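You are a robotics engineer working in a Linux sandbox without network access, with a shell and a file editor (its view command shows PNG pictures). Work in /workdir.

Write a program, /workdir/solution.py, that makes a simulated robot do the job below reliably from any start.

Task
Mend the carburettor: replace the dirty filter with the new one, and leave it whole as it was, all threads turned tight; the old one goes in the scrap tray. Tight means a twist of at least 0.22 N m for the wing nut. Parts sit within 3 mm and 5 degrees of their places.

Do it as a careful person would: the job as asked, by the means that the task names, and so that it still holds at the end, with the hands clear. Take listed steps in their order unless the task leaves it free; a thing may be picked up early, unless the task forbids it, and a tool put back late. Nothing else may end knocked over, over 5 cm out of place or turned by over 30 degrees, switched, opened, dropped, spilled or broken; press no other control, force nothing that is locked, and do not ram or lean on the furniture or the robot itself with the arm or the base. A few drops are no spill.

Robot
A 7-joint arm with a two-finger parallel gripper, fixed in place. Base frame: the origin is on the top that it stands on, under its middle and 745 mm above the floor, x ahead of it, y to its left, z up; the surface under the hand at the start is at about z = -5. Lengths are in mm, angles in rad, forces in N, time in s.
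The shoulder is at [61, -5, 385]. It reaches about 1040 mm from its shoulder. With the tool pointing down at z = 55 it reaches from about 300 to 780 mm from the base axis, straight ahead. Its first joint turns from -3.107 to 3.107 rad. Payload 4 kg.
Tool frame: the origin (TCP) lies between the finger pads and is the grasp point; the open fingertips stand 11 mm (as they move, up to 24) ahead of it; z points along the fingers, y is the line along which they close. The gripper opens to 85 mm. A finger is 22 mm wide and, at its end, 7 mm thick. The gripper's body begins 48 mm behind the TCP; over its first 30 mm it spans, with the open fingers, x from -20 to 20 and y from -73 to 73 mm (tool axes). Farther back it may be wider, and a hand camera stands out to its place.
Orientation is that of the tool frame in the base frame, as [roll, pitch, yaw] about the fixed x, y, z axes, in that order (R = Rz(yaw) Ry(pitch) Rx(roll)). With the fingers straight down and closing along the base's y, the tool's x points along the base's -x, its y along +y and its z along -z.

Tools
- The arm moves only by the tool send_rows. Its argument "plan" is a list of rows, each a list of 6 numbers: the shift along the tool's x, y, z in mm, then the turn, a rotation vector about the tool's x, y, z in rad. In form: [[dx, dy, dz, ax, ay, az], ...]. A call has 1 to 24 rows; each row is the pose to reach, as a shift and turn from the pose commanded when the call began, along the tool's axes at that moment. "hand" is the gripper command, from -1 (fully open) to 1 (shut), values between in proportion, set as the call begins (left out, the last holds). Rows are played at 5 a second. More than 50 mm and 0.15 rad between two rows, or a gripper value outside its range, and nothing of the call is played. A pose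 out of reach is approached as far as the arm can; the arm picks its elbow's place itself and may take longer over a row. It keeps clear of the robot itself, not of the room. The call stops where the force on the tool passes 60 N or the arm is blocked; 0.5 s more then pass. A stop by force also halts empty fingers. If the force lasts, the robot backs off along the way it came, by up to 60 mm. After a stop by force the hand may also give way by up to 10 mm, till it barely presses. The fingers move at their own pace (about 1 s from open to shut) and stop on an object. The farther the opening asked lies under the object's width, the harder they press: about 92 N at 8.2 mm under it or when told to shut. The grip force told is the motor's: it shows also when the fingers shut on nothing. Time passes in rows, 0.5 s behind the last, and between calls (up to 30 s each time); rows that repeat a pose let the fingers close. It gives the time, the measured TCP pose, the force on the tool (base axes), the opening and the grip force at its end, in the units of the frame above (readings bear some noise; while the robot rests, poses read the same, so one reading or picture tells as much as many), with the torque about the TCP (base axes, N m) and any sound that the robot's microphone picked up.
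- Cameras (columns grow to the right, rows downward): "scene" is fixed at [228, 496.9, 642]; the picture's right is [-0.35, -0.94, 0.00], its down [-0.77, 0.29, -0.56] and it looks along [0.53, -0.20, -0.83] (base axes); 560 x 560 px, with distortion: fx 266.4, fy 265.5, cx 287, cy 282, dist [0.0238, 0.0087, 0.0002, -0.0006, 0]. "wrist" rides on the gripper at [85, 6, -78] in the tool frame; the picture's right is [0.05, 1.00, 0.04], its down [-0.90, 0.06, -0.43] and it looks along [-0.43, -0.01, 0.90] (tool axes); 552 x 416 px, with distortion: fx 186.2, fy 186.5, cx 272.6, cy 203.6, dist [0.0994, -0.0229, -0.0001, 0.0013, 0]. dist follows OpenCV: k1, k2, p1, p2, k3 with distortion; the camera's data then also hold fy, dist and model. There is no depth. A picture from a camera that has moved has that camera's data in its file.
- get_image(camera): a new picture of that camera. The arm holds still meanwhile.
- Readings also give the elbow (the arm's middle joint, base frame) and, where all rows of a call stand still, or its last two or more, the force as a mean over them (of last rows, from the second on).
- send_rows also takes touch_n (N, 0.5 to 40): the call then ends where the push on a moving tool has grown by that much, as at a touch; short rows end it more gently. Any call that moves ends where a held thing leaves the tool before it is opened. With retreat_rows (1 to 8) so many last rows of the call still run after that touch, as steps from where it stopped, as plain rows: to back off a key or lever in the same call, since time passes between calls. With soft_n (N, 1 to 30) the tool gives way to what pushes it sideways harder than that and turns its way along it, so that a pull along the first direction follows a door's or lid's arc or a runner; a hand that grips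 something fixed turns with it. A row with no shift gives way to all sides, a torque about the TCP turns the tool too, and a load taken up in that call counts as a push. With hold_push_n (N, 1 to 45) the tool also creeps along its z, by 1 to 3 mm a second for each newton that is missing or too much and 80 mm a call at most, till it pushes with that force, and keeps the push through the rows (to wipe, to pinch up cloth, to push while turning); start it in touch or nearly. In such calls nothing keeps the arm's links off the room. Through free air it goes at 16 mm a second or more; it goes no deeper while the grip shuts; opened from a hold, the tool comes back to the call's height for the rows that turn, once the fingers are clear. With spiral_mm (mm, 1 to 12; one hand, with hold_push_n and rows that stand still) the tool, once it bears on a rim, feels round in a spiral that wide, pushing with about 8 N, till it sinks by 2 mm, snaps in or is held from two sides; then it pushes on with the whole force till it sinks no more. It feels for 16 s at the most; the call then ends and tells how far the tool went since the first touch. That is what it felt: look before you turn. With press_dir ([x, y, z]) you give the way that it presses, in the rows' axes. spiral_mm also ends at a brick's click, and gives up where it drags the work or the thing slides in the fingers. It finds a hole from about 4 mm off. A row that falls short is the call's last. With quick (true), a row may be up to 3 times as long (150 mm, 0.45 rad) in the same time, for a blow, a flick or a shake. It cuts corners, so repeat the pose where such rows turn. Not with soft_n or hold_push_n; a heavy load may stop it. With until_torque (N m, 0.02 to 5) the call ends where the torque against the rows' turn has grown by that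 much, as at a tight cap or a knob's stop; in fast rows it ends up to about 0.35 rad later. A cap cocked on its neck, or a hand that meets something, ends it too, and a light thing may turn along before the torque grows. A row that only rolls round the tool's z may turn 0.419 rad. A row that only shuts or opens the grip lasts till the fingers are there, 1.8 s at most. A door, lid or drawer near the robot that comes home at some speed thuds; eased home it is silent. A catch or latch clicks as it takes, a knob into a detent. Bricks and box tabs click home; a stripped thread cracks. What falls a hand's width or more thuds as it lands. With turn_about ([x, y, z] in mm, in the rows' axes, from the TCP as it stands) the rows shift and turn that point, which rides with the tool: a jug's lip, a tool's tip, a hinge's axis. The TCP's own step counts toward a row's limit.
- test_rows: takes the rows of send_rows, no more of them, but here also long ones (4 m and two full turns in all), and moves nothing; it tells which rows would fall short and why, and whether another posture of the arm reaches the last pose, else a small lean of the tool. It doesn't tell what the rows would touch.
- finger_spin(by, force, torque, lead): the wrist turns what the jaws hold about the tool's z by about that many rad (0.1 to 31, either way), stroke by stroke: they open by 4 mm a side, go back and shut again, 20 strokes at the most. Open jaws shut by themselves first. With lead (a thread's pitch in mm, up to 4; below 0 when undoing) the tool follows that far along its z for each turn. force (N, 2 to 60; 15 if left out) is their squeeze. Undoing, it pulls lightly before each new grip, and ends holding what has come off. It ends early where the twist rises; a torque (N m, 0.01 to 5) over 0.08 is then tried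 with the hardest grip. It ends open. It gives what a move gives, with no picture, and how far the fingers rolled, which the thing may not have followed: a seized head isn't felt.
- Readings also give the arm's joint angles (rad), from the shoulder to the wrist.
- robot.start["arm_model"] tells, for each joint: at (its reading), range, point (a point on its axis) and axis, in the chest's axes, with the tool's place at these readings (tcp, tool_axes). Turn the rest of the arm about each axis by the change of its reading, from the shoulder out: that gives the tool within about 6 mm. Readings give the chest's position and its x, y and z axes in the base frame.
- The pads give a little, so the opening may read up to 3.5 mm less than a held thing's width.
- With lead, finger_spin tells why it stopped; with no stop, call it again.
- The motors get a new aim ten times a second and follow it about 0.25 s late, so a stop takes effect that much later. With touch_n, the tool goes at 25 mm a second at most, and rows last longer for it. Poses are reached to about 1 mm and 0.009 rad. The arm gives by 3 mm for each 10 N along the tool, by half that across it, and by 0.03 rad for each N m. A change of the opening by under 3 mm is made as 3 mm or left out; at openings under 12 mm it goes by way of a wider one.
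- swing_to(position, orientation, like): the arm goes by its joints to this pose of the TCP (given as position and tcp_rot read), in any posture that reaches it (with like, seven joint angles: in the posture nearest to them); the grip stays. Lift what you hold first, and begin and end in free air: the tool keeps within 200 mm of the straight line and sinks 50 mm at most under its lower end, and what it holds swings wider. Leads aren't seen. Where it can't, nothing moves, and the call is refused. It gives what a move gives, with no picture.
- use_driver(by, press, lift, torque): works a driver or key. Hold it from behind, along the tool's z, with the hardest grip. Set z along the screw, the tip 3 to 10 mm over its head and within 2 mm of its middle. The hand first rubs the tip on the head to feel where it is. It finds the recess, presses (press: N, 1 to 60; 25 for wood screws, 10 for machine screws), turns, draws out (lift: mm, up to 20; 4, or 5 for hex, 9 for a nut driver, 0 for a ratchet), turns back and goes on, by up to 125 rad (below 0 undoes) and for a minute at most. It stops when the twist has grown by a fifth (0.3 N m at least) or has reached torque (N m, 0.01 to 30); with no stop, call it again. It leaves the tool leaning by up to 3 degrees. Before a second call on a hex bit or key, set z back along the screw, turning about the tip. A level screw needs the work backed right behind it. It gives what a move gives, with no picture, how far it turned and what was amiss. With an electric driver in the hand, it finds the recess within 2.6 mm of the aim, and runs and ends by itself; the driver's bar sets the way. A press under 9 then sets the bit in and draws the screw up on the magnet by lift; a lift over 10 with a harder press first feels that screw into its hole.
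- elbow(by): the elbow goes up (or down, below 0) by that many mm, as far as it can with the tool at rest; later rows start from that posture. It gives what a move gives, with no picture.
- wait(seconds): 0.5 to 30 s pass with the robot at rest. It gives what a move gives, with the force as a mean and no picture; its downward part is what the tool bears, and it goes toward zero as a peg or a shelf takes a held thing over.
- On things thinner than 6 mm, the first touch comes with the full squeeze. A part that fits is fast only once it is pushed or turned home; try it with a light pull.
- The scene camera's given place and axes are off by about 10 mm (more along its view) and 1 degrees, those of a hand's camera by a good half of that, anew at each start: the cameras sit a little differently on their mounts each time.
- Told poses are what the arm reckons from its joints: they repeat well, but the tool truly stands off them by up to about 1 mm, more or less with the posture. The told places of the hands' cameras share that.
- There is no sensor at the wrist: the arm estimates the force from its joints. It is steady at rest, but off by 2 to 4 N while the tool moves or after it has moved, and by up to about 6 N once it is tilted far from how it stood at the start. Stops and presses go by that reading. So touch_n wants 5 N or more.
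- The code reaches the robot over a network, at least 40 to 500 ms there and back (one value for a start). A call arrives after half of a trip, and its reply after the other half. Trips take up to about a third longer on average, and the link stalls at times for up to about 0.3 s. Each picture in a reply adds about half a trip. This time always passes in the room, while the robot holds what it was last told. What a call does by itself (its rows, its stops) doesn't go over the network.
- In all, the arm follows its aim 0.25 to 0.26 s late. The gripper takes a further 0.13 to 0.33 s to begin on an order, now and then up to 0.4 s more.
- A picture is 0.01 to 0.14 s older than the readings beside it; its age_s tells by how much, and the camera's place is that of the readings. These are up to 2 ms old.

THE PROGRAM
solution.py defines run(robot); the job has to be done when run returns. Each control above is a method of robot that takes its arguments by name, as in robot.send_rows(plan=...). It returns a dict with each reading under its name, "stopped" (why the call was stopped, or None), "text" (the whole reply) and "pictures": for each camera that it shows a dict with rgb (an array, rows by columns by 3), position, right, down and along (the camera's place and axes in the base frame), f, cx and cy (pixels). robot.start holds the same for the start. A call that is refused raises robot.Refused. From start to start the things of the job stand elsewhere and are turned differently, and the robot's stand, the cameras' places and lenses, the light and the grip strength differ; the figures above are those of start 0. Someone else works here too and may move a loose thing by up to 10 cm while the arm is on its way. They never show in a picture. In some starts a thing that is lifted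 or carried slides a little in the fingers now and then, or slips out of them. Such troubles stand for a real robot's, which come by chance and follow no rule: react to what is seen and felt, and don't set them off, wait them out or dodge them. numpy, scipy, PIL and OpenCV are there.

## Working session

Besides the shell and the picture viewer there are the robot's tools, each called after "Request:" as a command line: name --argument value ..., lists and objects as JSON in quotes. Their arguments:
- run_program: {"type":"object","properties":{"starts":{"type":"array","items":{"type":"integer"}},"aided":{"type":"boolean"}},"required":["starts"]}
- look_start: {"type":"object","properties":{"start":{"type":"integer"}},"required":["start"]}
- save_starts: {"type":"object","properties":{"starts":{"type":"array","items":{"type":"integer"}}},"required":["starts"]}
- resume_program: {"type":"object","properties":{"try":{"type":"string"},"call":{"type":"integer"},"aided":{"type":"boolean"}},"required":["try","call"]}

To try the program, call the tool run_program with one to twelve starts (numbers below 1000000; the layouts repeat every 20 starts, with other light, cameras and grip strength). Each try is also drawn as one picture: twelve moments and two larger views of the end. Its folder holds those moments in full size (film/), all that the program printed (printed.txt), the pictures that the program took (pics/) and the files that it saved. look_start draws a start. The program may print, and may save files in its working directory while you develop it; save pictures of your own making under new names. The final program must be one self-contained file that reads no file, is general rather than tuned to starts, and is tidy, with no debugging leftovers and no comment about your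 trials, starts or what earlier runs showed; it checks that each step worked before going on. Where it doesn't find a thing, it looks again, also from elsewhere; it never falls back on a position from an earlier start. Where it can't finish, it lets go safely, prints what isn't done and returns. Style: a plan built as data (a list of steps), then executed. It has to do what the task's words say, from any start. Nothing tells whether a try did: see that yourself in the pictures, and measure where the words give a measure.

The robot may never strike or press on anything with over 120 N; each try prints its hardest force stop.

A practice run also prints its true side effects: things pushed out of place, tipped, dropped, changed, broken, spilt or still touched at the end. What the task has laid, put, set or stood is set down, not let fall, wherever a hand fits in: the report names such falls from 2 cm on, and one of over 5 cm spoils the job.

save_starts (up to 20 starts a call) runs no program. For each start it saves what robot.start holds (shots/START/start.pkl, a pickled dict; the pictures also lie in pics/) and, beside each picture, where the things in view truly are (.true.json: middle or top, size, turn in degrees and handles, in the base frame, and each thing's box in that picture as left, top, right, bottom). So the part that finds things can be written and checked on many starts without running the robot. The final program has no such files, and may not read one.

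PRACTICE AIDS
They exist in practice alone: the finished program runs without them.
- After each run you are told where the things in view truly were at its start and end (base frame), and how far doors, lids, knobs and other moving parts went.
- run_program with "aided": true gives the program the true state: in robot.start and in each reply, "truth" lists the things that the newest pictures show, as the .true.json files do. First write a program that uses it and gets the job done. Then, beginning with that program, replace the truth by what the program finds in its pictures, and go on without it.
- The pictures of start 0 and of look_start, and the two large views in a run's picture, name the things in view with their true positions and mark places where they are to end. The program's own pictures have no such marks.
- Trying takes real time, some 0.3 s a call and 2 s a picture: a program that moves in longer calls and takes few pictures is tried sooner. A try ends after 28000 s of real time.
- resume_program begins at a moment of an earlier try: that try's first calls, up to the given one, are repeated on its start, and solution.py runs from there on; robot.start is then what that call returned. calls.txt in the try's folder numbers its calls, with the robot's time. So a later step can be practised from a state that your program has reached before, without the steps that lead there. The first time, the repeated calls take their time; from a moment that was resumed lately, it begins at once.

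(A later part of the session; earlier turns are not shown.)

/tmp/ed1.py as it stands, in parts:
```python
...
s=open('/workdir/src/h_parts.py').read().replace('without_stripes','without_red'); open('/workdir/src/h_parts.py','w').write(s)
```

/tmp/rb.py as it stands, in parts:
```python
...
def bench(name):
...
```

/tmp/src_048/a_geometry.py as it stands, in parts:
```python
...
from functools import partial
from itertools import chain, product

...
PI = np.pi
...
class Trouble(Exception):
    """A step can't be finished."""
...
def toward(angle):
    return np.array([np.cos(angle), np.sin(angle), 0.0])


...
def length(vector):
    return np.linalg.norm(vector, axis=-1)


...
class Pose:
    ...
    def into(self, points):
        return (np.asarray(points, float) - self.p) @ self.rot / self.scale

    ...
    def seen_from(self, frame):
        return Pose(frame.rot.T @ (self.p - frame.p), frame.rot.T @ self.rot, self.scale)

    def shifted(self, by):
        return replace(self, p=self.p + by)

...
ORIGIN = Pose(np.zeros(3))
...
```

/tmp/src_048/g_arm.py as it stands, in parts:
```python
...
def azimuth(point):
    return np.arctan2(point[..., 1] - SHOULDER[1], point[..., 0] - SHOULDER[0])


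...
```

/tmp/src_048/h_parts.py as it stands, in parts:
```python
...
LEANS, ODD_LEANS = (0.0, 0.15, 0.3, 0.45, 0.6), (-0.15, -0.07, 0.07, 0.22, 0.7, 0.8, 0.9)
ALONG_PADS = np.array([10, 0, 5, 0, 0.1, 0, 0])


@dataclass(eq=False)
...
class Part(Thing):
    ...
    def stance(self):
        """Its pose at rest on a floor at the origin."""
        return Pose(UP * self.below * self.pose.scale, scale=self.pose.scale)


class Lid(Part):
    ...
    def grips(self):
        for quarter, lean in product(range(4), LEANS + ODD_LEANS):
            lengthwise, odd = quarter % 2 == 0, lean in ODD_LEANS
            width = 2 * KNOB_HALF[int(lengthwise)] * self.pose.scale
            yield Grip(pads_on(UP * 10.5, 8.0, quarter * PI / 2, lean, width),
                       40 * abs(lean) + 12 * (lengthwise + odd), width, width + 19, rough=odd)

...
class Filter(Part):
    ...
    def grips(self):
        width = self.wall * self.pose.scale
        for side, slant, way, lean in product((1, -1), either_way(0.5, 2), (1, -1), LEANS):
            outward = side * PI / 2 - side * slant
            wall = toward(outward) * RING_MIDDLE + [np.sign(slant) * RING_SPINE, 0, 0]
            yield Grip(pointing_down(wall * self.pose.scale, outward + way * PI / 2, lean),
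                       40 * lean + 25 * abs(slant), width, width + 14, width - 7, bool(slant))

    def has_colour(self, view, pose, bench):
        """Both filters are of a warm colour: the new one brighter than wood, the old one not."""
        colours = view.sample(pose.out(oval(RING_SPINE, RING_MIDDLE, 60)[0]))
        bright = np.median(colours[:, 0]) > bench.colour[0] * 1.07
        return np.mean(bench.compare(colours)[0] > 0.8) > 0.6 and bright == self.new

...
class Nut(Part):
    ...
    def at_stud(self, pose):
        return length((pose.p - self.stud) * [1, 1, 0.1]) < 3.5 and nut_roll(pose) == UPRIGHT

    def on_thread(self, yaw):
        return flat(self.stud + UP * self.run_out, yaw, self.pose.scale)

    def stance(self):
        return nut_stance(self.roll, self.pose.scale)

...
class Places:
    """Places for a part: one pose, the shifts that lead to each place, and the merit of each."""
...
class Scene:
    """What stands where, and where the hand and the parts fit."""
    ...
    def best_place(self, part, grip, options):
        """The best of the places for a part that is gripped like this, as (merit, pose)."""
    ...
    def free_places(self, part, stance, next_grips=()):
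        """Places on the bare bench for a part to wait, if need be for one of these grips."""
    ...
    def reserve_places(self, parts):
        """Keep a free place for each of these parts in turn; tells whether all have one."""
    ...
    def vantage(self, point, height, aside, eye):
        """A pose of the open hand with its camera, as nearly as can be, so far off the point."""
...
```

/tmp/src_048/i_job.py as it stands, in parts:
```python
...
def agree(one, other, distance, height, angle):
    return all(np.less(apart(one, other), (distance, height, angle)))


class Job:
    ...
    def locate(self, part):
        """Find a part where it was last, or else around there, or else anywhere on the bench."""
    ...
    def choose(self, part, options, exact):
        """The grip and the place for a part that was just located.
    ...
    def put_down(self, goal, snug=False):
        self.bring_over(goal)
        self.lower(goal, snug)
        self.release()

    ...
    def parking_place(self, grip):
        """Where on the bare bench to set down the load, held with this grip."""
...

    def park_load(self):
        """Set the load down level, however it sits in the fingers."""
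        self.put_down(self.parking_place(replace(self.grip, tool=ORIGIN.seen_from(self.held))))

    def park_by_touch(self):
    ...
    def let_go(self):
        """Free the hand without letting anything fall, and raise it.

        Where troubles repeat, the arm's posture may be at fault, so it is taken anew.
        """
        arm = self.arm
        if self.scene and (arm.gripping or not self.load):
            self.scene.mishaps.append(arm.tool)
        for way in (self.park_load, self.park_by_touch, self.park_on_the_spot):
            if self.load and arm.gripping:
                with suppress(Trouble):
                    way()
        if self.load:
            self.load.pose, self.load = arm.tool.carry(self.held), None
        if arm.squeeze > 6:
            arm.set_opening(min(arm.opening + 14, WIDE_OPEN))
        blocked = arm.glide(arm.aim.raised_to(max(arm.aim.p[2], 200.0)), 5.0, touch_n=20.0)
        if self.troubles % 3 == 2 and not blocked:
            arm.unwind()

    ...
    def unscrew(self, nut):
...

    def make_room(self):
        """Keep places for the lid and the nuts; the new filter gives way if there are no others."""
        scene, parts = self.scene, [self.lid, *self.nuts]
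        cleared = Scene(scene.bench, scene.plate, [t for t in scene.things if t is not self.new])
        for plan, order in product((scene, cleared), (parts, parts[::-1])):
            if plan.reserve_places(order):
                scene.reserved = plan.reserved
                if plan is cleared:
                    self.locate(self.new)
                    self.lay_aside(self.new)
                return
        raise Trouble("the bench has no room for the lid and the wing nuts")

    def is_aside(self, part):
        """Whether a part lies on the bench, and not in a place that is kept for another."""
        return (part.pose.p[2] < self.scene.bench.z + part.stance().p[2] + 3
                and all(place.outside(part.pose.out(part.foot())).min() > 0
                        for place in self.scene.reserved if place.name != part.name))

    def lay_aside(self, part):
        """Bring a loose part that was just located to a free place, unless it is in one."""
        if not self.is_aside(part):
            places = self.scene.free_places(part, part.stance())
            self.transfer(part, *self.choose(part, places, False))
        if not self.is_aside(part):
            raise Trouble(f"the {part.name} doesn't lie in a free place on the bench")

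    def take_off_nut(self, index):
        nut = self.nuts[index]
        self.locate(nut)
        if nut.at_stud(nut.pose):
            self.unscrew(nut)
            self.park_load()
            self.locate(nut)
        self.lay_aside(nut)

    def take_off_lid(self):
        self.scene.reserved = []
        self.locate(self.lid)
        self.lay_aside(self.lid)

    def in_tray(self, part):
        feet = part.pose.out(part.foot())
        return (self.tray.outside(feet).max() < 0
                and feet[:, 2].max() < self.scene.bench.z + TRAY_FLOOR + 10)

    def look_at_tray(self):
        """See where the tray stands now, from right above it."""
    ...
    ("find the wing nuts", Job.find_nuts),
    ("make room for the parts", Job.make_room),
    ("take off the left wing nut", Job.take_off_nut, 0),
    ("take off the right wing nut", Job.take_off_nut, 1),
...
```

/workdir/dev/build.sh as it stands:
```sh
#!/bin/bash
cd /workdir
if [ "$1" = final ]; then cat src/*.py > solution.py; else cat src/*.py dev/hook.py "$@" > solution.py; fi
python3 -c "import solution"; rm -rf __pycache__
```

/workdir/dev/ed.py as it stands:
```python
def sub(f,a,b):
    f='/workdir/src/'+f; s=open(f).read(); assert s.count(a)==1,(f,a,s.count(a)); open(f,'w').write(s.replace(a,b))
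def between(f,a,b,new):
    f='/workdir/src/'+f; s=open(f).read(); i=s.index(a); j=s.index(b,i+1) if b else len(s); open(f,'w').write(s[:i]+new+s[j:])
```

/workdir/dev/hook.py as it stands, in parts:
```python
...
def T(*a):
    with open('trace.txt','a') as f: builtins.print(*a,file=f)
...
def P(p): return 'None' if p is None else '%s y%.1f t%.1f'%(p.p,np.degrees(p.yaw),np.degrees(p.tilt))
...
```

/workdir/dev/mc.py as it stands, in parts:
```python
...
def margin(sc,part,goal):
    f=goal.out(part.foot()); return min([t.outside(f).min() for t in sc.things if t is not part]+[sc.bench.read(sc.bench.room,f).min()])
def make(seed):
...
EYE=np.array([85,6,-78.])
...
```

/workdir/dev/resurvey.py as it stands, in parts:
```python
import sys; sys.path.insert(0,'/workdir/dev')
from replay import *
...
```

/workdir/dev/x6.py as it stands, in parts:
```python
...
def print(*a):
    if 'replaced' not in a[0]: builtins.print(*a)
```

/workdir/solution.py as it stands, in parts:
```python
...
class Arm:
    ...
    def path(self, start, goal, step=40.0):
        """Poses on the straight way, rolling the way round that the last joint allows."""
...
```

View /tmp/m.png

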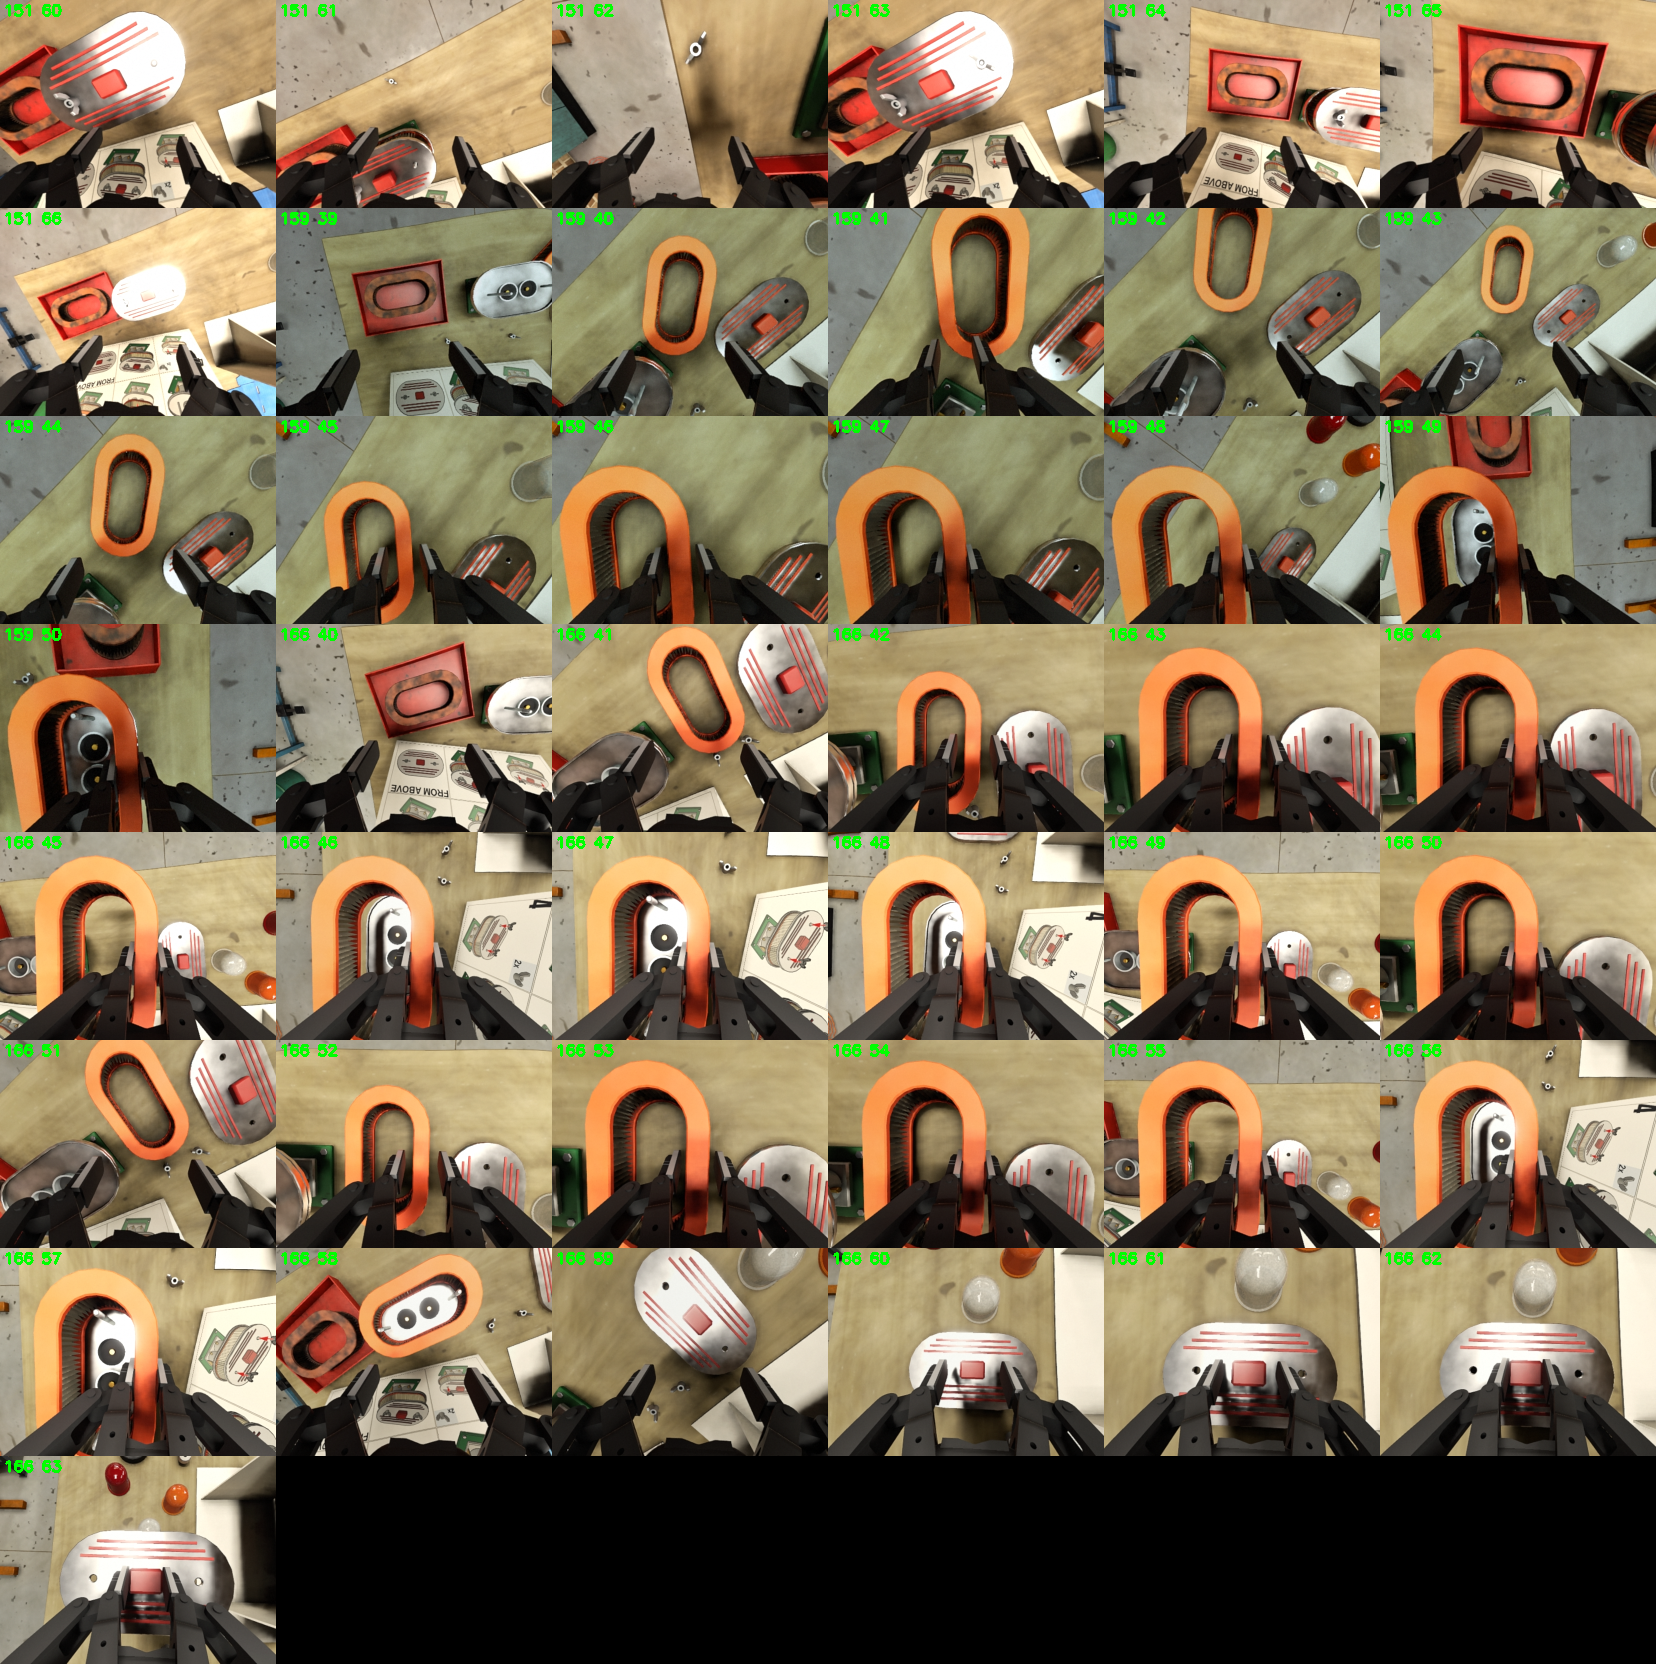

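```bash
cd /workdir && cat > /tmp/e1.py <<'E'
import sys; sys.path.insert(0,'/workdir/dev')
from ed import *
sub('h_parts.py','''        bright = np.median(colours[:, 0]) > bench.colour[0] * 1.07
''','''        bright = np.median(colours[:, 0]) > min(bench.colour[0] * 1.07, NEARLY_WHITE)
''')
sub('h_parts.py','''ALONG_PADS = np.array([10, 0, 5, 0, 0.1, 0, 0])
''','''ALONG_PADS = np.array([10, 0, 5, 0, 0.1, 0, 0])
FULL_RED = 240.0
''')
sub('h_parts.py','NEARLY_WHITE','FULL_RED')
between('i_job.py','    def make_room(self):','    def is_aside','''    def look_around(self):
        """See where the tray and the new filter are now, for someone may have moved them."""
        with suppress(Trouble):
            self.look_at_tray()
        with suppress(Trouble):
            self.locate(self.new)

    def make_room(self):
        """Keep places for what is yet to come off; loose parts give way if there are no others."""
        scene = self.scene
        parts = [self.lid, *(nut for nut in self.nuts if nut.at_stud(nut.pose))]
        loose = [part for part in (*self.nuts, self.new) if part not in parts]
        cleared = Scene(scene.bench, scene.plate, [t for t in scene.things if t not in loose])
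        for (plan, movers), order in product(((scene, []), (cleared, loose)), (parts, parts[::-1])):
            if plan.reserve_places(order):
                scene.reserved = plan.reserved
                for part in filterfalse(self.is_aside, movers):
                    self.locate(part)
                    self.lay_aside(part)
                return
        raise Trouble("the bench has no room for the lid and the wing nuts")

''')
between('i_job.py','    def take_off_nut(self, index):','    def in_tray','''    def take_off_nut(self, index):
        nut = self.nuts[index]
        self.look_around()
        self.locate(nut)
        if nut.at_stud(nut.pose):
            self.make_room()
            self.unscrew(nut)
            self.park_load()
            self.locate(nut)
        self.lay_aside(nut)

    def take_off_lid(self):
        self.look_around()
        self.locate(self.lid)
        if agree(self.lid.pose, self.seat, 20.0, 20.0, PI):
            self.make_room()
        self.scene.reserved = []
        self.lay_aside(self.lid)

''')
sub('i_job.py','''    ("make room for the parts", Job.make_room),
''','')
sub('i_job.py','''    def park_load(self):
        """Set the load down level, however it sits in the fingers."""
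        self.put_down(self.parking_place(replace(self.grip, tool=ORIGIN.seen_from(self.held))))
''','''    def present_grip(self):
        return replace(self.grip, tool=ORIGIN.seen_from(self.held))

    def park_load(self):
        """Set the load down level, however it sits in the fingers."""
        self.put_down(self.parking_place(self.present_grip()))

    def park_lid_on_seat(self):
        """Where the bench doesn't take the lid, it waits on the carburettor."""
        lid, seats = self.lid, [Places(self.seat)]
        if self.load is lid and self.scene.best_place(lid, self.present_grip(), seats)[1]:
            self.put_down(self.seat, snug=True)
''')
sub('i_job.py','''        for way in (self.park_load, self.park_by_touch, self.park_on_the_spot):
''','''        ways = (self.park_load, self.park_lid_on_seat, self.park_by_touch, self.park_on_the_spot)
        for way in ways:
''')
sub('a_geometry.py','from itertools import chain, product','from itertools import chain, filterfalse, product')
E
grep -n "^import\|^from" src/a_geometry.py; python3 /tmp/e1.py && dev/build.sh final && awk 'length>100' solution.py; ls /tmp/jobs | wc -l; sed -n 1,20p solution.py
```

```text
6:from contextlib import suppress
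7:from copy import copy
8:from dataclasses import dataclass, field, replace
9:from functools import partial
10:from itertools import chain, product
12:import cv2
13:import numpy as np
14:from scipy import ndimage
15:from scipy.optimize import least_squares
16:from scipy.spatial.transform import Rotation
31
"""Replace the carburettor's dirty air filter with the new one.

Lengths are in mm, angles in rad and places in the base frame. The job is the list PLAN at the
end of the file; each step is a method of Job that checks its own result.
"""
from contextlib import suppress
from copy import copy
from dataclasses import dataclass, field, replace
from functools import partial
from itertools import chain, filterfalse, product

import cv2
import numpy as np
from scipy import ndimage
from scipy.optimize import least_squares
from scipy.spatial.transform import Rotation

PI = np.pi
UP = np.array([0.0, 0.0, 1.0])
```

```bash
cd /workdir && cat > dev/mc2.py <<'E'
import sys; sys.path.insert(0,'/workdir/dev')
from mc import *
def play2(j,seed):
    rng=np.random.default_rng(seed+10**6); sc=j.scene; log=[]
    def transfer(part,grip,goal,snug=False):
        part.pose=goal; sc.vantage(goal.p,part.view_height,0.0,EYE)
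        if not snug and part is not j.dirty: log.append('%s(%d %d m%d)'%(part.name,*sc.bench.frame.into(goal.p)[:2],margin(sc,part,goal)))
    j.transfer=transfer; j.locate=lambda part:sc.vantage(part.pose.p,part.view_height,0.0,EYE); j.look_at_tray=lambda:sc.vantage(j.tray.pose.p,300,0.0,EYE)
    def unscrew(n): j._n=n
    def park():
        n=j._n; g=next(n.grips()); _,goal=sc.best_place(n,g,sc.free_places(n,n.stance()))
        if goal is None: raise Trouble('no room')
        transfer(n,g,goal)
    j.unscrew,j.park_load=unscrew,park
    when=rng.integers(2)
    try:
        for i in (0,1):
            step='nut%d'%i; j.take_off_nut(i)
            if i==when:
                for _ in range(100):
                    p=j.new.pose.shifted(toward(rng.uniform(0,2*PI))*rng.uniform(50,100))
                    if margin(sc,j.new,p)>5: j.new.pose=p; log.append('MOVED'); break
        for step in ('take_off_lid','scrap_dirty_filter','fit_new_filter','put_on_lid'): getattr(j,step)()
        step='nuts back'
        for n in j.nuts:
            n.run_out=7; tip=n.on_thread(azimuth(n.stud)+PI/2); j.choose(n,[Places(tip)],True); n.pose=tip
        return 'ok '+' '.join(log)
    except Trouble as e: return 'FAIL %s: %s '%(step,e)+' '.join(log)
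for seed in eval(sys.argv[1]):
    j=make(seed); print(seed,j.tag,play2(j,seed),flush=True)
E
export OMP_NUM_THREADS=1; (timeout 560 python3 dev/mc2.py 'range(0,200,2)' > /tmp/mc_a.txt 2>&1 &) ; timeout 560 python3 dev/mc2.py 'range(1,200,2)' > /tmp/mc_b.txt 2>&1; cat /tmp/mc_[ab].txt | wc -l; grep -h -v " ok " /tmp/mc_[ab].txt; grep -h "MOVED.*new filter" /tmp/mc_[ab].txt
```

```text
56
14 209 002 001 ok left(168 -83 m51) MOVED right(192 -11 m29) lid(300 -84 m20) new filter(240 83 m21)
16 018 019 206 ok left(-120 -96 m33) MOVED right(-347 -96 m28) lid(192 -83 m23) new filter(204 83 m32)
33 208 015 013 ok left(-335 -155 m66) right(119 -107 m52) MOVED lid(-167 -131 m15) new filter(227 0 m68)
41 201 210 206 ok left(24 -143 m56) MOVED right(-108 -132 m60) lid(192 -60 m19) new filter(-108 120 m4)
55 207 017 202 ok left(-312 -132 m63) right(-228 -120 m45) MOVED lid(180 -84 m20) new filter(192 84 m48)
```

```bash
cd /workdir && cat > /tmp/skip.py <<'E'
_la=Job.look_around
def w(self):
    if self.troubles: _la(self)
Job.look_around=w
E
dev/build.sh /tmp/skip.py
```

```text
(no output)
```

Request:
run_program --starts '[152]' --aided true

```text
start 152: the program ran to its end; ended at 1148 s after 518 calls; force stops 0; side effects: none; picture: runs/051_start152/film.png
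truly, at the start (base frame, mm): new filter middle [658.0, -344.0, 12.0], turned -52.0 degrees; air cleaner lid middle [597.0, -111.0, 114.0], turned 94.0 degrees; wing nut middle [601.0, -169.0, 119.0], turned 94.0 degrees; wing nut middle [593.0, -52.0, 119.0], turned 94.0 degrees; dirty filter middle [597.0, -111.0, 84.0], turned 94.0 degrees; scrap tray top [603.0, 116.0, -6.0], turned 99.0 degrees; scrap tray middle [603.0, 116.0, 6.0], turned 99.0 degrees; carburettor leaflet middle [308.0, 29.0, 123.0], turned 90.0 degrees
truly, at the end (base frame, mm): new filter middle [597.0, -111.0, 84.0], turned 94.0 degrees; air cleaner lid middle [598.0, -111.0, 114.0], turned 94.0 degrees; wing nut middle [601.0, -169.0, 119.0], turned -79.0 degrees; wing nut middle [593.0, -52.0, 119.0], turned 106.0 degrees; dirty filter middle [616.0, 119.0, 16.0], turned -81.0 degrees; scrap tray top [603.0, 116.0, -6.0], turned 99.0 degrees; carburettor leaflet middle [308.0, 29.0, 123.0], turned 90.0 degrees; scrap tray middle [603.0, 116.0, 6.0], turned 99.0 degrees
truly, parts that move: blue kit box left front ear turns from 90 (shut) to 0 (open) degrees: -0 at the start, -0 to -0 on the way, -0 at the end; blue kit box inner wall turns from 90 (shut) to 0 (open) degrees: -0 at the start, -0 to -0 on the way, -0 at the end; blue kit box front wall turns from 90 (shut) to 0 (open) degrees: -0 at the start, -0 to -0 on the way, -0 at the end; blue kit box left side turns from 90 (shut) to 0 (open) degrees: 0 at the start, 0 to 0 on the way, 0 at the end; blue kit box wall top turns from 90 (shut) to 0 (open) degrees: -0 at the start, -0 to -0 on the way, -0 at the end
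The filter is replaced and both wing nuts are tight.
```

```bash
cd /workdir && grep -n "=====\|!!\|\* measure\|\* lower\|pick_up [a-z]* .*rough" runs/051_start152/trace.txt | cut -c1-210
```

```text
1:===== find the carburettor call 0
5:===== measure the carburettor call 3
31:===== survey the bench call 27
56:===== find the wing nuts call 40
65: * measure left wing nut [593.5 -54.9 122.7] y93.2 t0.0 d [-1.5 -0.7  0. ] TRUE [593.0, -52.0, 119.0] y94.0 t0 z[110.0, 128.0]
73: * measure right wing nut [ 601.6 -172.2  122.7] y93.2 t0.0 d [-1.  -0.7  0. ] TRUE [601.0, -169.0, 119.0] y94.0 t0 z[110.0, 128.0]
75:===== take off the left wing nut call 45
84: * measure left wing nut [593.2 -54.9 122.7] y93.2 t0.0 d [-0.3  0.   0. ] TRUE [593.0, -52.0, 119.0] y94.0 t0 z[110.0, 128.0]
156: * lower left wing nut goal [ 525.8 -285.9    2.1] y-41.3 t0.0 tool z 19.3
169: * measure left wing nut [ 530.4 -288.5    2.1] y144.4 t0.0 d [ 4.1 -2.   0. ] TRUE [530.0, -288.0, -1.0] y145.0 t0 z[-10.0, 8.0]
170:===== take off the right wing nut call 123
179: * measure right wing nut [ 601.3 -171.6  122.7] y93.2 t0.0 d [-0.3  0.6  0. ] TRUE [601.0, -169.0, 119.0] y94.0 t0 z[110.0, 128.0]
251: * lower right wing nut goal [ 726.3 -224.9    2.1] y-108.8 t0.0 tool z 18.3
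265: * measure right wing nut [ 728.6 -224.6    2.1] y69.2 t0.0 d [1.4 0.8 0. ] TRUE [726.0, -223.0, -1.0] y70.0 t0 z[-10.0, 8.0]
266:===== take off the lid call 202
271: * measure lid [ 598.7 -113.   113.2] y-86.2 t0.8 d [-0.1 -0.1  0.7] TRUE [598.0, -111.0, 114.0] y94.0 t0 z[102.0, 126.0]
272: * pick_up lid rough False cost 0.0 tool [ 598.3 -113.   138.7] y3.8 t0.8
296: * lower lid goal [ 548.6 -452.8    0.5] y-86.3 t0.0 tool z 27.1
304: * measure lid [ 548.9 -454.3    3.1] y-86.6 t0.9 d [-1.6 -0.5  0.2] TRUE [549.0, -451.0, 2.0] y94.0 t0 z[-10.0, 15.0]
305:===== put the dirty filter in the scrap tray call 230
314: * measure dirty filter [ 598.5 -113.5  107. ] y-86.2 t0.0 d [-0.3 -0.6  1.1] TRUE [597.0, -111.0, 84.0] y94.0 t0 z[62.0, 106.0]
315: * pick_up dirty filter rough False cost 0.0 tool [ 640.5 -110.7  107. ] y93.8 t0.0
344: * lower dirty filter goal [616.3 117.7  37.5] y98.4 t0.0 tool z 38.0
355: * measure dirty filter [617.9 117.8  37.9] y98.2 t0.0 d [ 0.5 -1.4 -3. ] TRUE [616.0, 119.0, 16.0] y-81.0 t0 z[-6.0, 38.0]
359:===== fit the new filter call 263
365: * measure new filter [ 659.  -346.6   34.1] y127.8 t0.0 d [-3.5  1.7  0.7] TRUE [658.0, -344.0, 12.0] y-52.0 t0 z[-10.0, 34.0]
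366: * pick_up new filter rough False cost 0.0 tool [ 692.3 -320.8   34.1] y-52.2 t0.0
524: * lower new filter goal [ 597.5 -113.6  105.9] y-86.0 t0.0 tool z 103.9
534: * measure new filter [ 598.7 -113.2  107.2] y-86.4 t0.0 d [ 1.5 -0.3  0.1] TRUE [598.0, -111.0, 84.0] y94.0 t0 z[62.0, 106.0]
535:===== put the lid back call 289
540: * measure lid [ 549.1 -454.5    3.4] y-86.6 t1.0 d [ 0.1 -0.3  0.3] TRUE [549.0, -451.0, 2.0] y94.0 t0 z[-10.0, 15.0]
541: * pick_up lid rough False cost 0.0 tool [ 549.  -454.1   28.9] y3.4 t1.0
565: * lower lid goal [ 597.5 -113.6  112.5] y-86.0 t0.0 tool z 139.3
573: * measure lid [ 598.5 -113.6  113.2] y-86.3 t0.4 d [ 0.5 -0.2 -0.7] TRUE [598.0, -111.0, 114.0] y94.0 t0 z[102.0, 126.0]
574:===== screw the left wing nut tight call 317
582: * measure left wing nut [ 530.7 -288.9    2.1] y144.4 t0.0 d [ 0.3 -0.4  0. ] TRUE [530.0, -288.0, -1.0] y145.0 t0 z[-10.0, 8.0]
583: * pick_up left wing nut rough False cost 0.0 tool [ 530.7 -288.9   18.2] y-35.6 t0.0
605: * lower left wing nut goal [593.5 -54.9 129.7] y84.1 t0.0 tool z 146.3
622: * measure left wing nut [593.2 -54.6 128.5] y51.1 t0.0 d [-0.3  0.3  0. ] TRUE [593.0, -52.0, 125.0] y52.0 t0 z[116.0, 134.0]
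679:===== screw the right wing nut tight call 401
690: * measure right wing nut [ 728.8 -223.7    2.1] y69.2 t0.0 d [0.2 0.9 0. ] TRUE [726.0, -223.0, -1.0] y70.0 t0 z[-10.0, 8.0]
691: * pick_up right wing nut rough False cost 0.0 tool [ 728.8 -223.7   18.2] y-110.8 t0.0
714: * lower right wing nut goal [ 601.6 -172.2  129.7] y72.4 t0.0 tool z 146.5
731: * lower right wing nut goal [ 602.6 -172.2  129.7] y72.4 t0.0 tool z 146.5
748: * measure right wing nut [ 600.6 -169.7  127.2] y57.2 t0.0 d [-1.   2.5  0. ] TRUE [601.0, -169.0, 125.0] y59.0 t0 z[116.0, 134.0]
810:===== see that the dirty filter is still in the tray call 507
820: * measure dirty filter [616.1 119.5  35.6] y98.8 t0.0 d [-1.8  1.8 -2.3] TRUE [616.0, 119.0, 16.0] y-81.0 t0 z[-6.0, 38.0]
821:===== stand clear call 514
826:!! The filter is replaced and both wing nuts are tight.
```

```bash
cd /workdir && cat > /tmp/skip.py <<'E'
_la=Job.look_around
def w(self):
    _la(self)
    if not self.troubles and not any(n.at_stud(n.pose) for n in self.nuts):
        way=(self.scene.reserved[0].pose.p-self.new.pose.p)*[1,1,0]
        self.new.pose=self.new.pose.shifted(way*min(1,130/length(way))); T('!! stale',P(self.new.pose))
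Job.look_around=w
E
dev/build.sh /tmp/skip.py
```

```text
(no output)
```

Request:
run_program --starts '[152,157,159]' --aided true

```text
start 152: the program ran to its end; ended at 1309 s after 621 calls; force stops 0; side effects: none; picture: runs/052_start152/film.png
truly, at the start (base frame, mm): new filter middle [658.0, -344.0, 12.0], turned -52.0 degrees; air cleaner lid middle [597.0, -111.0, 114.0], turned 94.0 degrees; wing nut middle [601.0, -169.0, 119.0], turned 94.0 degrees; wing nut middle [593.0, -52.0, 119.0], turned 94.0 degrees; dirty filter middle [597.0, -111.0, 84.0], turned 94.0 degrees; scrap tray top [603.0, 116.0, -6.0], turned 99.0 degrees; scrap tray middle [603.0, 116.0, 6.0], turned 99.0 degrees; carburettor leaflet middle [308.0, 29.0, 123.0], turned 90.0 degrees
truly, at the end (base frame, mm): new filter middle [597.0, -111.0, 84.0], turned 94.0 degrees; air cleaner lid middle [598.0, -111.0, 114.0], turned 94.0 degrees; wing nut middle [601.0, -169.0, 119.0], turned 92.0 degrees; wing nut middle [593.0, -52.0, 119.0], turned 95.0 degrees; dirty filter middle [597.0, 115.0, 16.0], turned 98.0 degrees; scrap tray top [603.0, 116.0, -6.0], turned 99.0 degrees; carburettor leaflet middle [308.0, 29.0, 123.0], turned 90.0 degrees; scrap tray middle [603.0, 116.0, 6.0], turned 99.0 degrees
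truly, parts that move: blue kit box left front ear turns from 90 (shut) to 0 (open) degrees: -0 at the start, -0 to -0 on the way, -0 at the end; blue kit box inner wall turns from 90 (shut) to 0 (open) degrees: -0 at the start, -0 to -0 on the way, -0 at the end; blue kit box front wall turns from 90 (shut) to 0 (open) degrees: -0 at the start, -0 to -0 on the way, -0 at the end; blue kit box left side turns from 90 (shut) to 0 (open) degrees: 0 at the start, 0 to 0 on the way, 0 at the end; blue kit box wall top turns from 90 (shut) to 0 (open) degrees: -0 at the start, -0 to -0 on the way, -0 at the end
take off the lid: stopped in row 24: the force on the tool changed by as much as was asked
screw the right wing nut tight: the right wing nut doesn't take the thread
The filter is replaced and both wing nuts are tight.

start 157: the program ran to its end; ended at 1269 s after 646 calls; force stops 0; side effects: none; picture: runs/052_start157/film.png
truly, at the start (base frame, mm): new filter middle [556.0, -499.0, 18.0], turned -14.0 degrees; air cleaner lid middle [539.0, -201.0, 120.0], turned 93.0 degrees; wing nut middle [542.0, -260.0, 126.0], turned 93.0 degrees; wing nut middle [537.0, -143.0, 127.0], turned -158.0 degrees; dirty filter middle [539.0, -201.0, 91.0], turned 93.0 degrees; scrap tray top [558.0, 39.0, 1.0], turned 75.0 degrees; carburettor leaflet middle [251.0, -31.0, 129.0], turned 87.0 degrees
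truly, at the end (base frame, mm): new filter middle [540.0, -201.0, 91.0], turned 92.0 degrees; air cleaner lid middle [540.0, -201.0, 120.0], turned 93.0 degrees; wing nut middle [542.0, -260.0, 126.0], turned -21.0 degrees; wing nut middle [537.0, -143.0, 126.0], turned -20.0 degrees; dirty filter middle [563.0, 40.0, 23.0], turned -105.0 degrees; scrap tray top [558.0, 39.0, 1.0], turned 75.0 degrees; carburettor leaflet middle [251.0, -31.0, 129.0], turned 87.0 degrees; scrap tray middle [558.0, 39.0, 12.0], turned 75.0 degrees
truly, parts that move: blue kit box left front ear turns from 90 (shut) to 0 (open) degrees: -0 at the start, -0 to -0 on the way, -0 at the end; blue kit box inner wall turns from 90 (shut) to 0 (open) degrees: -0 at the start, -0 to -0 on the way, -0 at the end; blue kit box wall top turns from 90 (shut) to 0 (open) degrees: -0 at the start, -0 to -0 on the way, -0 at the end; blue kit box front wall turns from 90 (shut) to 0 (open) degrees: -0 at the start, -0 to -0 on the way, -0 at the end; blue kit box left side turns from 90 (shut) to 0 (open) degrees: 0 at the start, 0 to 0 on the way, 0 at the end
take off the right wing nut: stopped in row 15: the held thing left the tool; the commande
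take off the lid: stopped in row 24: the force on the tool changed by as much as was asked
The filter is replaced and both wing nuts are tight.

start 159: the program ran to its end; ended at 1468 s after 746 calls; force stops 0; side effects: none; picture: runs/052_start159/film.png
truly, at the start (base frame, mm): new filter middle [672.0, -399.0, 14.0], turned -46.0 degrees; air cleaner lid middle [602.0, -233.0, 112.0], turned 96.0 degrees; wing nut middle [608.0, -289.0, 117.0], turned 96.0 degrees; wing nut middle [595.0, -177.0, 117.0], turned 96.0 degrees; dirty filter middle [602.0, -233.0, 84.0], turned 96.0 degrees; scrap tray top [595.0, 12.0, -3.0], turned 97.0 degrees; carburettor leaflet middle [295.0, -158.0, 125.0], turned 93.0 degrees; kit box leaflet middle [384.0, -640.0, 125.0], turned -84.0 degrees
truly, at the end (base frame, mm): new filter middle [602.0, -233.0, 84.0], turned 96.0 degrees; air cleaner lid middle [602.0, -233.0, 112.0], turned 96.0 degrees; wing nut middle [608.0, -289.0, 117.0], turned 144.0 degrees; wing nut middle [595.0, -177.0, 117.0], turned 144.0 degrees; dirty filter middle [607.0, 19.0, 18.0], turned -83.0 degrees; scrap tray top [595.0, 12.0, -3.0], turned 97.0 degrees; carburettor leaflet middle [295.0, -158.0, 125.0], turned 93.0 degrees; scrap tray middle [595.0, 12.0, 8.0], turned 97.0 degrees
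truly, parts that move: blue kit box inner wall turns from 90 (shut) to 0 (open) degrees: -0 at the start, -0 to -0 on the way, -0 at the end; blue kit box left front ear turns from 90 (shut) to 0 (open) degrees: -0 at the start, -0 to -0 on the way, -0 at the end; blue kit box wall top turns from 90 (shut) to 0 (open) degrees: -0 at the start, -0 to -0 on the way, -0 at the end; blue kit box front wall turns from 90 (shut) to 0 (open) degrees: -0 at the start, -0 to -0 on the way, -0 at the end; blue kit box left side turns from 90 (shut) to 0 (open) degrees: 0 at the start, 0 to 0 on the way, 0 at the end
take off the left wing nut: stopped in row 8: the held thing left the tool; the commanded 
take off the lid: stopped in row 24: the force on the tool changed by as much as was asked
screw the left wing nut tight: stopped in row 5: the held thing left the tool; the command
screw the left wing nut tight: stopped in row 10: the held thing left the tool; the comman
screw the left wing nut tight: the fingers miss the left wing nut
screw the left wing nut tight: the hand has no room or reach for the left wing nut
The filter is replaced and both wing nuts are tight.
```

```bash
cd /workdir && for s in 152 157 159; do echo "#### $s"; awk '/===== take off the lid/,/===== put the dirty/' runs/052_start$s/trace.txt | grep "=====\|!!\|\* measure\|\* lower\|pick_up [a-z]* .*rough" | cut -c1-190; done; grep -c "take the thread" runs/0[2-5]*/printed.txt | grep -v ":0"; awk '/===== screw the right/,/===== see that/' runs/052_start152/trace.txt | grep "!!\|\* measure\|\* lower\|pick_up [a-z]* .*rough" | cut -c1-190;  awk '/===== screw the left/,/===== screw the right/' runs/052_start159/trace.txt | grep "!!\|\* measure\|\* lower\|pick_up [a-z]* .*rough" | cut -c1-190
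```

```text
#### 152
===== take off the lid call 214
 * measure new filter [ 659.2 -346.5   33.9] y128.2 t0.0 d [ 0.1  0.2 -0.5] TRUE [658.0, -344.0, 12.0] y-52.0 t0 z[-10.0, 34.0]
!! stale [ 561.6 -432.3   33.9] y128.2 t0.0
 * measure lid [ 598.6 -112.9  112.6] y-85.7 t0.5 d [-0.3 -0.2  0.1] TRUE [598.0, -111.0, 114.0] y94.0 t0 z[102.0, 126.0]
 * pick_up lid rough False cost 0.0 tool [ 598.4 -112.8  138.1] y4.3 t0.5
!! take off the lid: stopped in row 24: the force on the tool changed by as much as was asked; the commanded pose now lies on the row's line, as far along as the tool got
 * lower lid goal [ 597.9 -113.   112.5] y-85.9 t0.0 tool z 138.0
 * measure new filter None d None TRUE [658.0, -344.0, 12.0] y-52.0 t0 z[-10.0, 34.0]
 * measure new filter [ 659.3 -346.5   34.6] y128.4 t0.0 d [-0.2 -0.5  1.5] TRUE [658.0, -344.0, 12.0] y-52.0 t0 z[-10.0, 34.0]
 * measure lid [ 598.5 -112.6  112.5] y-85.6 t0.3 d [ 0.3 -0.2 -0.3] TRUE [598.0, -110.0, 114.0] y94.0 t0 z[102.0, 126.0]
 * pick_up lid rough False cost 0.0 tool [ 598.3 -112.6  138. ] y4.4 t0.3
 * lower lid goal [ 551.4 -441.2    0.1] y-63.2 t0.0 tool z 26.0
 * measure lid [ 550.9 -441.8    2.6] y-63.2 t0.7 d [-1.9  0.3  1.2] TRUE [551.0, -439.0, 2.0] y117.0 t0 z[-10.0, 15.0]
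===== put the dirty filter in the scrap tray call 297
#### 157
===== take off the lid call 198
 * measure new filter [ 556.1 -498.9   37.9] y166.0 t0.0 d [-0.   0.1  0.2] TRUE [556.0, -499.0, 18.0] y-14.0 t0 z[-4.0, 40.0]
!! stale [ 594.7 -379.1   37.9] y166.0 t0.0
 * measure lid [ 539.  -201.   116.1] y-87.4 t0.3 d [ 0.2  0.4 -0.1] TRUE [539.0, -201.0, 120.0] y93.0 t0 z[108.0, 132.0]
 * pick_up lid rough False cost 0.0 tool [ 539.2 -201.   141.6] y2.6 t0.3
!! take off the lid: stopped in row 24: the force on the tool changed by as much as was asked; the commanded pose now lies on the row's line, as far along as the tool got
 * lower lid goal [ 538.8 -201.1  116.1] y-87.5 t0.0 tool z 141.7
 * measure new filter None d None TRUE [556.0, -499.0, 18.0] y-14.0 t0 z[-4.0, 40.0]
 * measure new filter [ 556.  -499.    37.6] y166.2 t0.0 d [0.5 0.3 2.7] TRUE [556.0, -499.0, 18.0] y-14.0 t0 z[-4.0, 40.0]
 * measure lid [ 539.5 -200.8  116.1] y-87.6 t0.1 d [ 0.5 -0.1 -0. ] TRUE [540.0, -201.0, 120.0] y92.0 t0 z[108.0, 132.0]
 * pick_up lid rough False cost 0.0 tool [ 539.5 -200.8  141.7] y2.4 t0.1
 * lower lid goal [ 594.7 -379.1    4. ] y160.0 t0.0 tool z 29.7
 * measure lid [ 596.  -378.2    4.1] y160.2 t0.2 d [ 0.   0.8 -0.2] TRUE [597.0, -379.0, 8.0] y-20.0 t0 z[-4.0, 21.0]
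===== put the dirty filter in the scrap tray call 280
#### 159
===== take off the lid call 199
 * measure new filter [ 670.6 -399.5   31.9] y134.2 t0.0 d [ 0.  -0.1 -0.1] TRUE [672.0, -399.0, 14.0] y-46.0 t0 z[-8.0, 35.0]
!! stale [ 566.5 -477.3   31.9] y134.2 t0.0
 * measure lid [ 601.  -233.4  108.5] y-83.6 t0.1 d [ 0.2 -0.2  0.3] TRUE [602.0, -233.0, 112.0] y96.0 t0 z[100.0, 124.0]
 * pick_up lid rough False cost 12.0 tool [ 593.7 -234.3  136.4] y6.4 t17.1
!! take off the lid: stopped in row 24: the force on the tool changed by as much as was asked; the commanded pose now lies on the row's line, as far along as the tool got
 * lower lid goal [ 600.6 -233.   108.3] y-83.7 t0.0 tool z 138.3
 * measure new filter None d None TRUE [672.0, -399.0, 14.0] y-46.0 t0 z[-8.0, 35.0]
 * measure new filter [ 670.9 -399.6   32.1] y134.2 t0.0 d [-0.5 -0.5  0.5] TRUE [672.0, -399.0, 14.0] y-46.0 t0 z[-8.0, 35.0]
 * measure lid [ 600.9 -233.4  108.4] y-83.7 t0.2 d [-0.4 -0.2 -0.9] TRUE [602.0, -233.0, 112.0] y96.0 t0 z[100.0, 124.0]
 * pick_up lid rough False cost 0.0 tool [ 601.  -233.4  134. ] y6.3 t0.2
 * lower lid goal [ 545.5 -493.1   -0.2] y-83.6 t0.0 tool z 25.3
 * measure lid [ 546.5 -493.7    0.3] y-83.7 t0.4 d [-0.3 -0.   0.1] TRUE [548.0, -494.0, 4.0] y96.0 t0 z[-8.0, 16.0]
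===== put the dirty filter in the scrap tray call 280
runs/024_start27/printed.txt:1
runs/025_start38/printed.txt:3
runs/052_start152/printed.txt:1
 * measure right wing nut [ 730.5 -231.3    1.6] y57.2 t0.0 d [0.4 0.6 0. ] TRUE [728.0, -231.0, -1.0] y-124.0 t0 z[-10.0, 8.0]
 * pick_up right wing nut rough False cost 0.0 tool [ 730.5 -231.3   17.8] y57.2 t0.0
 * lower right wing nut goal [ 602.1 -171.7  129.7] y72.4 t0.0 tool z 145.7
 * lower right wing nut goal [ 603.1 -171.7  129.7] y72.4 t0.0 tool z 145.7
!! screw the right wing nut tight: the right wing nut doesn't take the thread
 * lower right wing nut goal [ 552.6 -296.7    1.6] y-63.2 t0.0 tool z 17.6
 * measure right wing nut [ 553.4 -297.1    1.6] y135.4 t0.0 d [0.5 0.5 0. ] TRUE [553.0, -297.0, -1.0] y134.0 t0 z[-10.0, 8.0]
 * pick_up right wing nut rough False cost 0.0 tool [ 553.4 -297.1   17.8] y-44.6 t0.0
 * lower right wing nut goal [ 602.1 -171.7  129.7] y72.4 t0.0 tool z 146.1
 * measure right wing nut [ 600.6 -169.5  128.1] y39.1 t0.0 d [-1.5  2.1  0. ] TRUE [601.0, -169.0, 125.0] y37.0 t0 z[116.0, 134.0]
 * measure left wing nut [491.  -73.4  -2.1] y-44.2 t90.0 d [-0.5  0.5 -0. ] TRUE [493.0, -73.0, -1.0] y-45.0 t90 z[-12.0, 10.0]
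 * pick_up left wing nut rough True cost 16.0 tool [491.  -73.4  17.2] y15.8 t0.0
!! screw the left wing nut tight: stopped in row 5: the held thing left the tool; the commanded pose is now the measured one
 * measure left wing nut None d None TRUE [587.0, -122.0, -1.0] y-90.0 t90 z[-12.0, 10.0]
 * measure left wing nut None d None TRUE [587.0, -122.0, -1.0] y-90.0 t90 z[-12.0, 10.0]
 * measure left wing nut [ 587.4 -121.9   -2.1] y90.2 t90.0 d [-1.  0. -0.] TRUE [587.0, -122.0, -1.0] y-90.0 t90 z[-12.0, 10.0]
 * pick_up left wing nut rough True cost 9.0 tool [ 587.4 -117.9   19.4] y90.2 t17.2
 * lower left wing nut goal [ 617.  -485.    -2.1] y-173.6 t90.0 tool z 19.3
 * measure left wing nut [ 617.  -484.4   -2.1] y-176.5 t90.0 d [0. 1. 0.] TRUE [618.0, -485.0, -1.0] y4.0 t90 z[-12.0, 10.0]
 * pick_up left wing nut rough False cost 0.0 tool [ 616.3 -474.    15.7] y-86.5 t40.1
!! screw the left wing nut tight: stopped in row 10: the held thing left the tool; the commanded pose is now the measured one
 * measure left wing nut None d None TRUE [496.0, -309.0, -1.0] y-73.0 t90 z[-12.0, 10.0]
 * measure left wing nut None d None TRUE [496.0, -309.0, -1.0] y-73.0 t90 z[-12.0, 10.0]
 * measure left wing nut [ 496.2 -308.6   -2.1] y105.3 t90.0 d [1. 0. 0.] TRUE [496.0, -309.0, -1.0] y-73.0 t90 z[-12.0, 10.0]
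 * pick_up left wing nut rough True cost 16.5 tool [ 493.3 -305.8   19.4] y-44.7 t17.2
!! screw the left wing nut tight: the fingers miss the left wing nut
 * measure left wing nut [ 496.2 -303.2   -2.1] y138.4 t90.0 d [0.  5.4 0. ] TRUE [496.0, -303.0, -1.0] y-44.0 t90 z[-12.0, 10.0]
 * pick_up left wing nut rough True cost 16.5 tool [ 492.3 -302.4   19.4] y-11.6 t17.2
 * lower left wing nut goal [ 565.3 -454.6   -2.1] y-151.1 t90.0 tool z 19.1
 * measure left wing nut [ 553.5 -449.5   -2.1] y-98.3 t90.0 d [-11.8   5.4   0. ] TRUE [556.0, -449.0, -1.0] y85.0 t90 z[-12.0, 10.0]
!! screw the left wing nut tight: the hand has no room or reach for the left wing nut
 * measure left wing nut [ 554.5 -448.5   -2.1] y-92.3 t90.0 d [1. 1. 0.] TRUE [556.0, -449.0, -1.0] y85.0 t90 z[-12.0, 10.0]
 * pick_up left wing nut rough True cost 3.0 tool [ 554.5 -448.5   17.2] y-92.3 t0.0
 * lower left wing nut goal [ 610.3 -425.4   -2.1] y-38.6 t90.0 tool z 18.0
 * measure left wing nut [ 610.4 -425.3   -2.1] y-35.1 t90.0 d [-0.5 -0.5  0. ] TRUE [612.0, -425.0, -1.0] y141.0 t90 z[-12.0, 10.0]
 * pick_up left wing nut rough False cost 0.0 tool [ 608.4 -428.1   16.4] y-125.1 t20.1
 * lower left wing nut goal [ 545.5 -493.1    3. ] y-16.1 t24.1 tool z 13.8
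 * measure left wing nut [ 548.4 -490.5    1.3] y3.0 t0.0 d [2.  2.7 0. ] TRUE [550.0, -491.0, 1.0] y-177.0 t0 z[-8.0, 9.0]
 * pick_up left wing nut rough False cost 0.0 tool [ 548.4 -490.5   17.8] y3.0 t0.0
 * lower left wing nut goal [ 594.4 -176.5  125.1] y71.7 t0.0 tool z 141.2
 * measure left wing nut [ 594.  -176.7  121.8] y45.1 t0.0 d [-0.4 -0.2  0. ] TRUE [595.0, -177.0, 122.0] y38.0 t0 z[113.0, 130.0]
```

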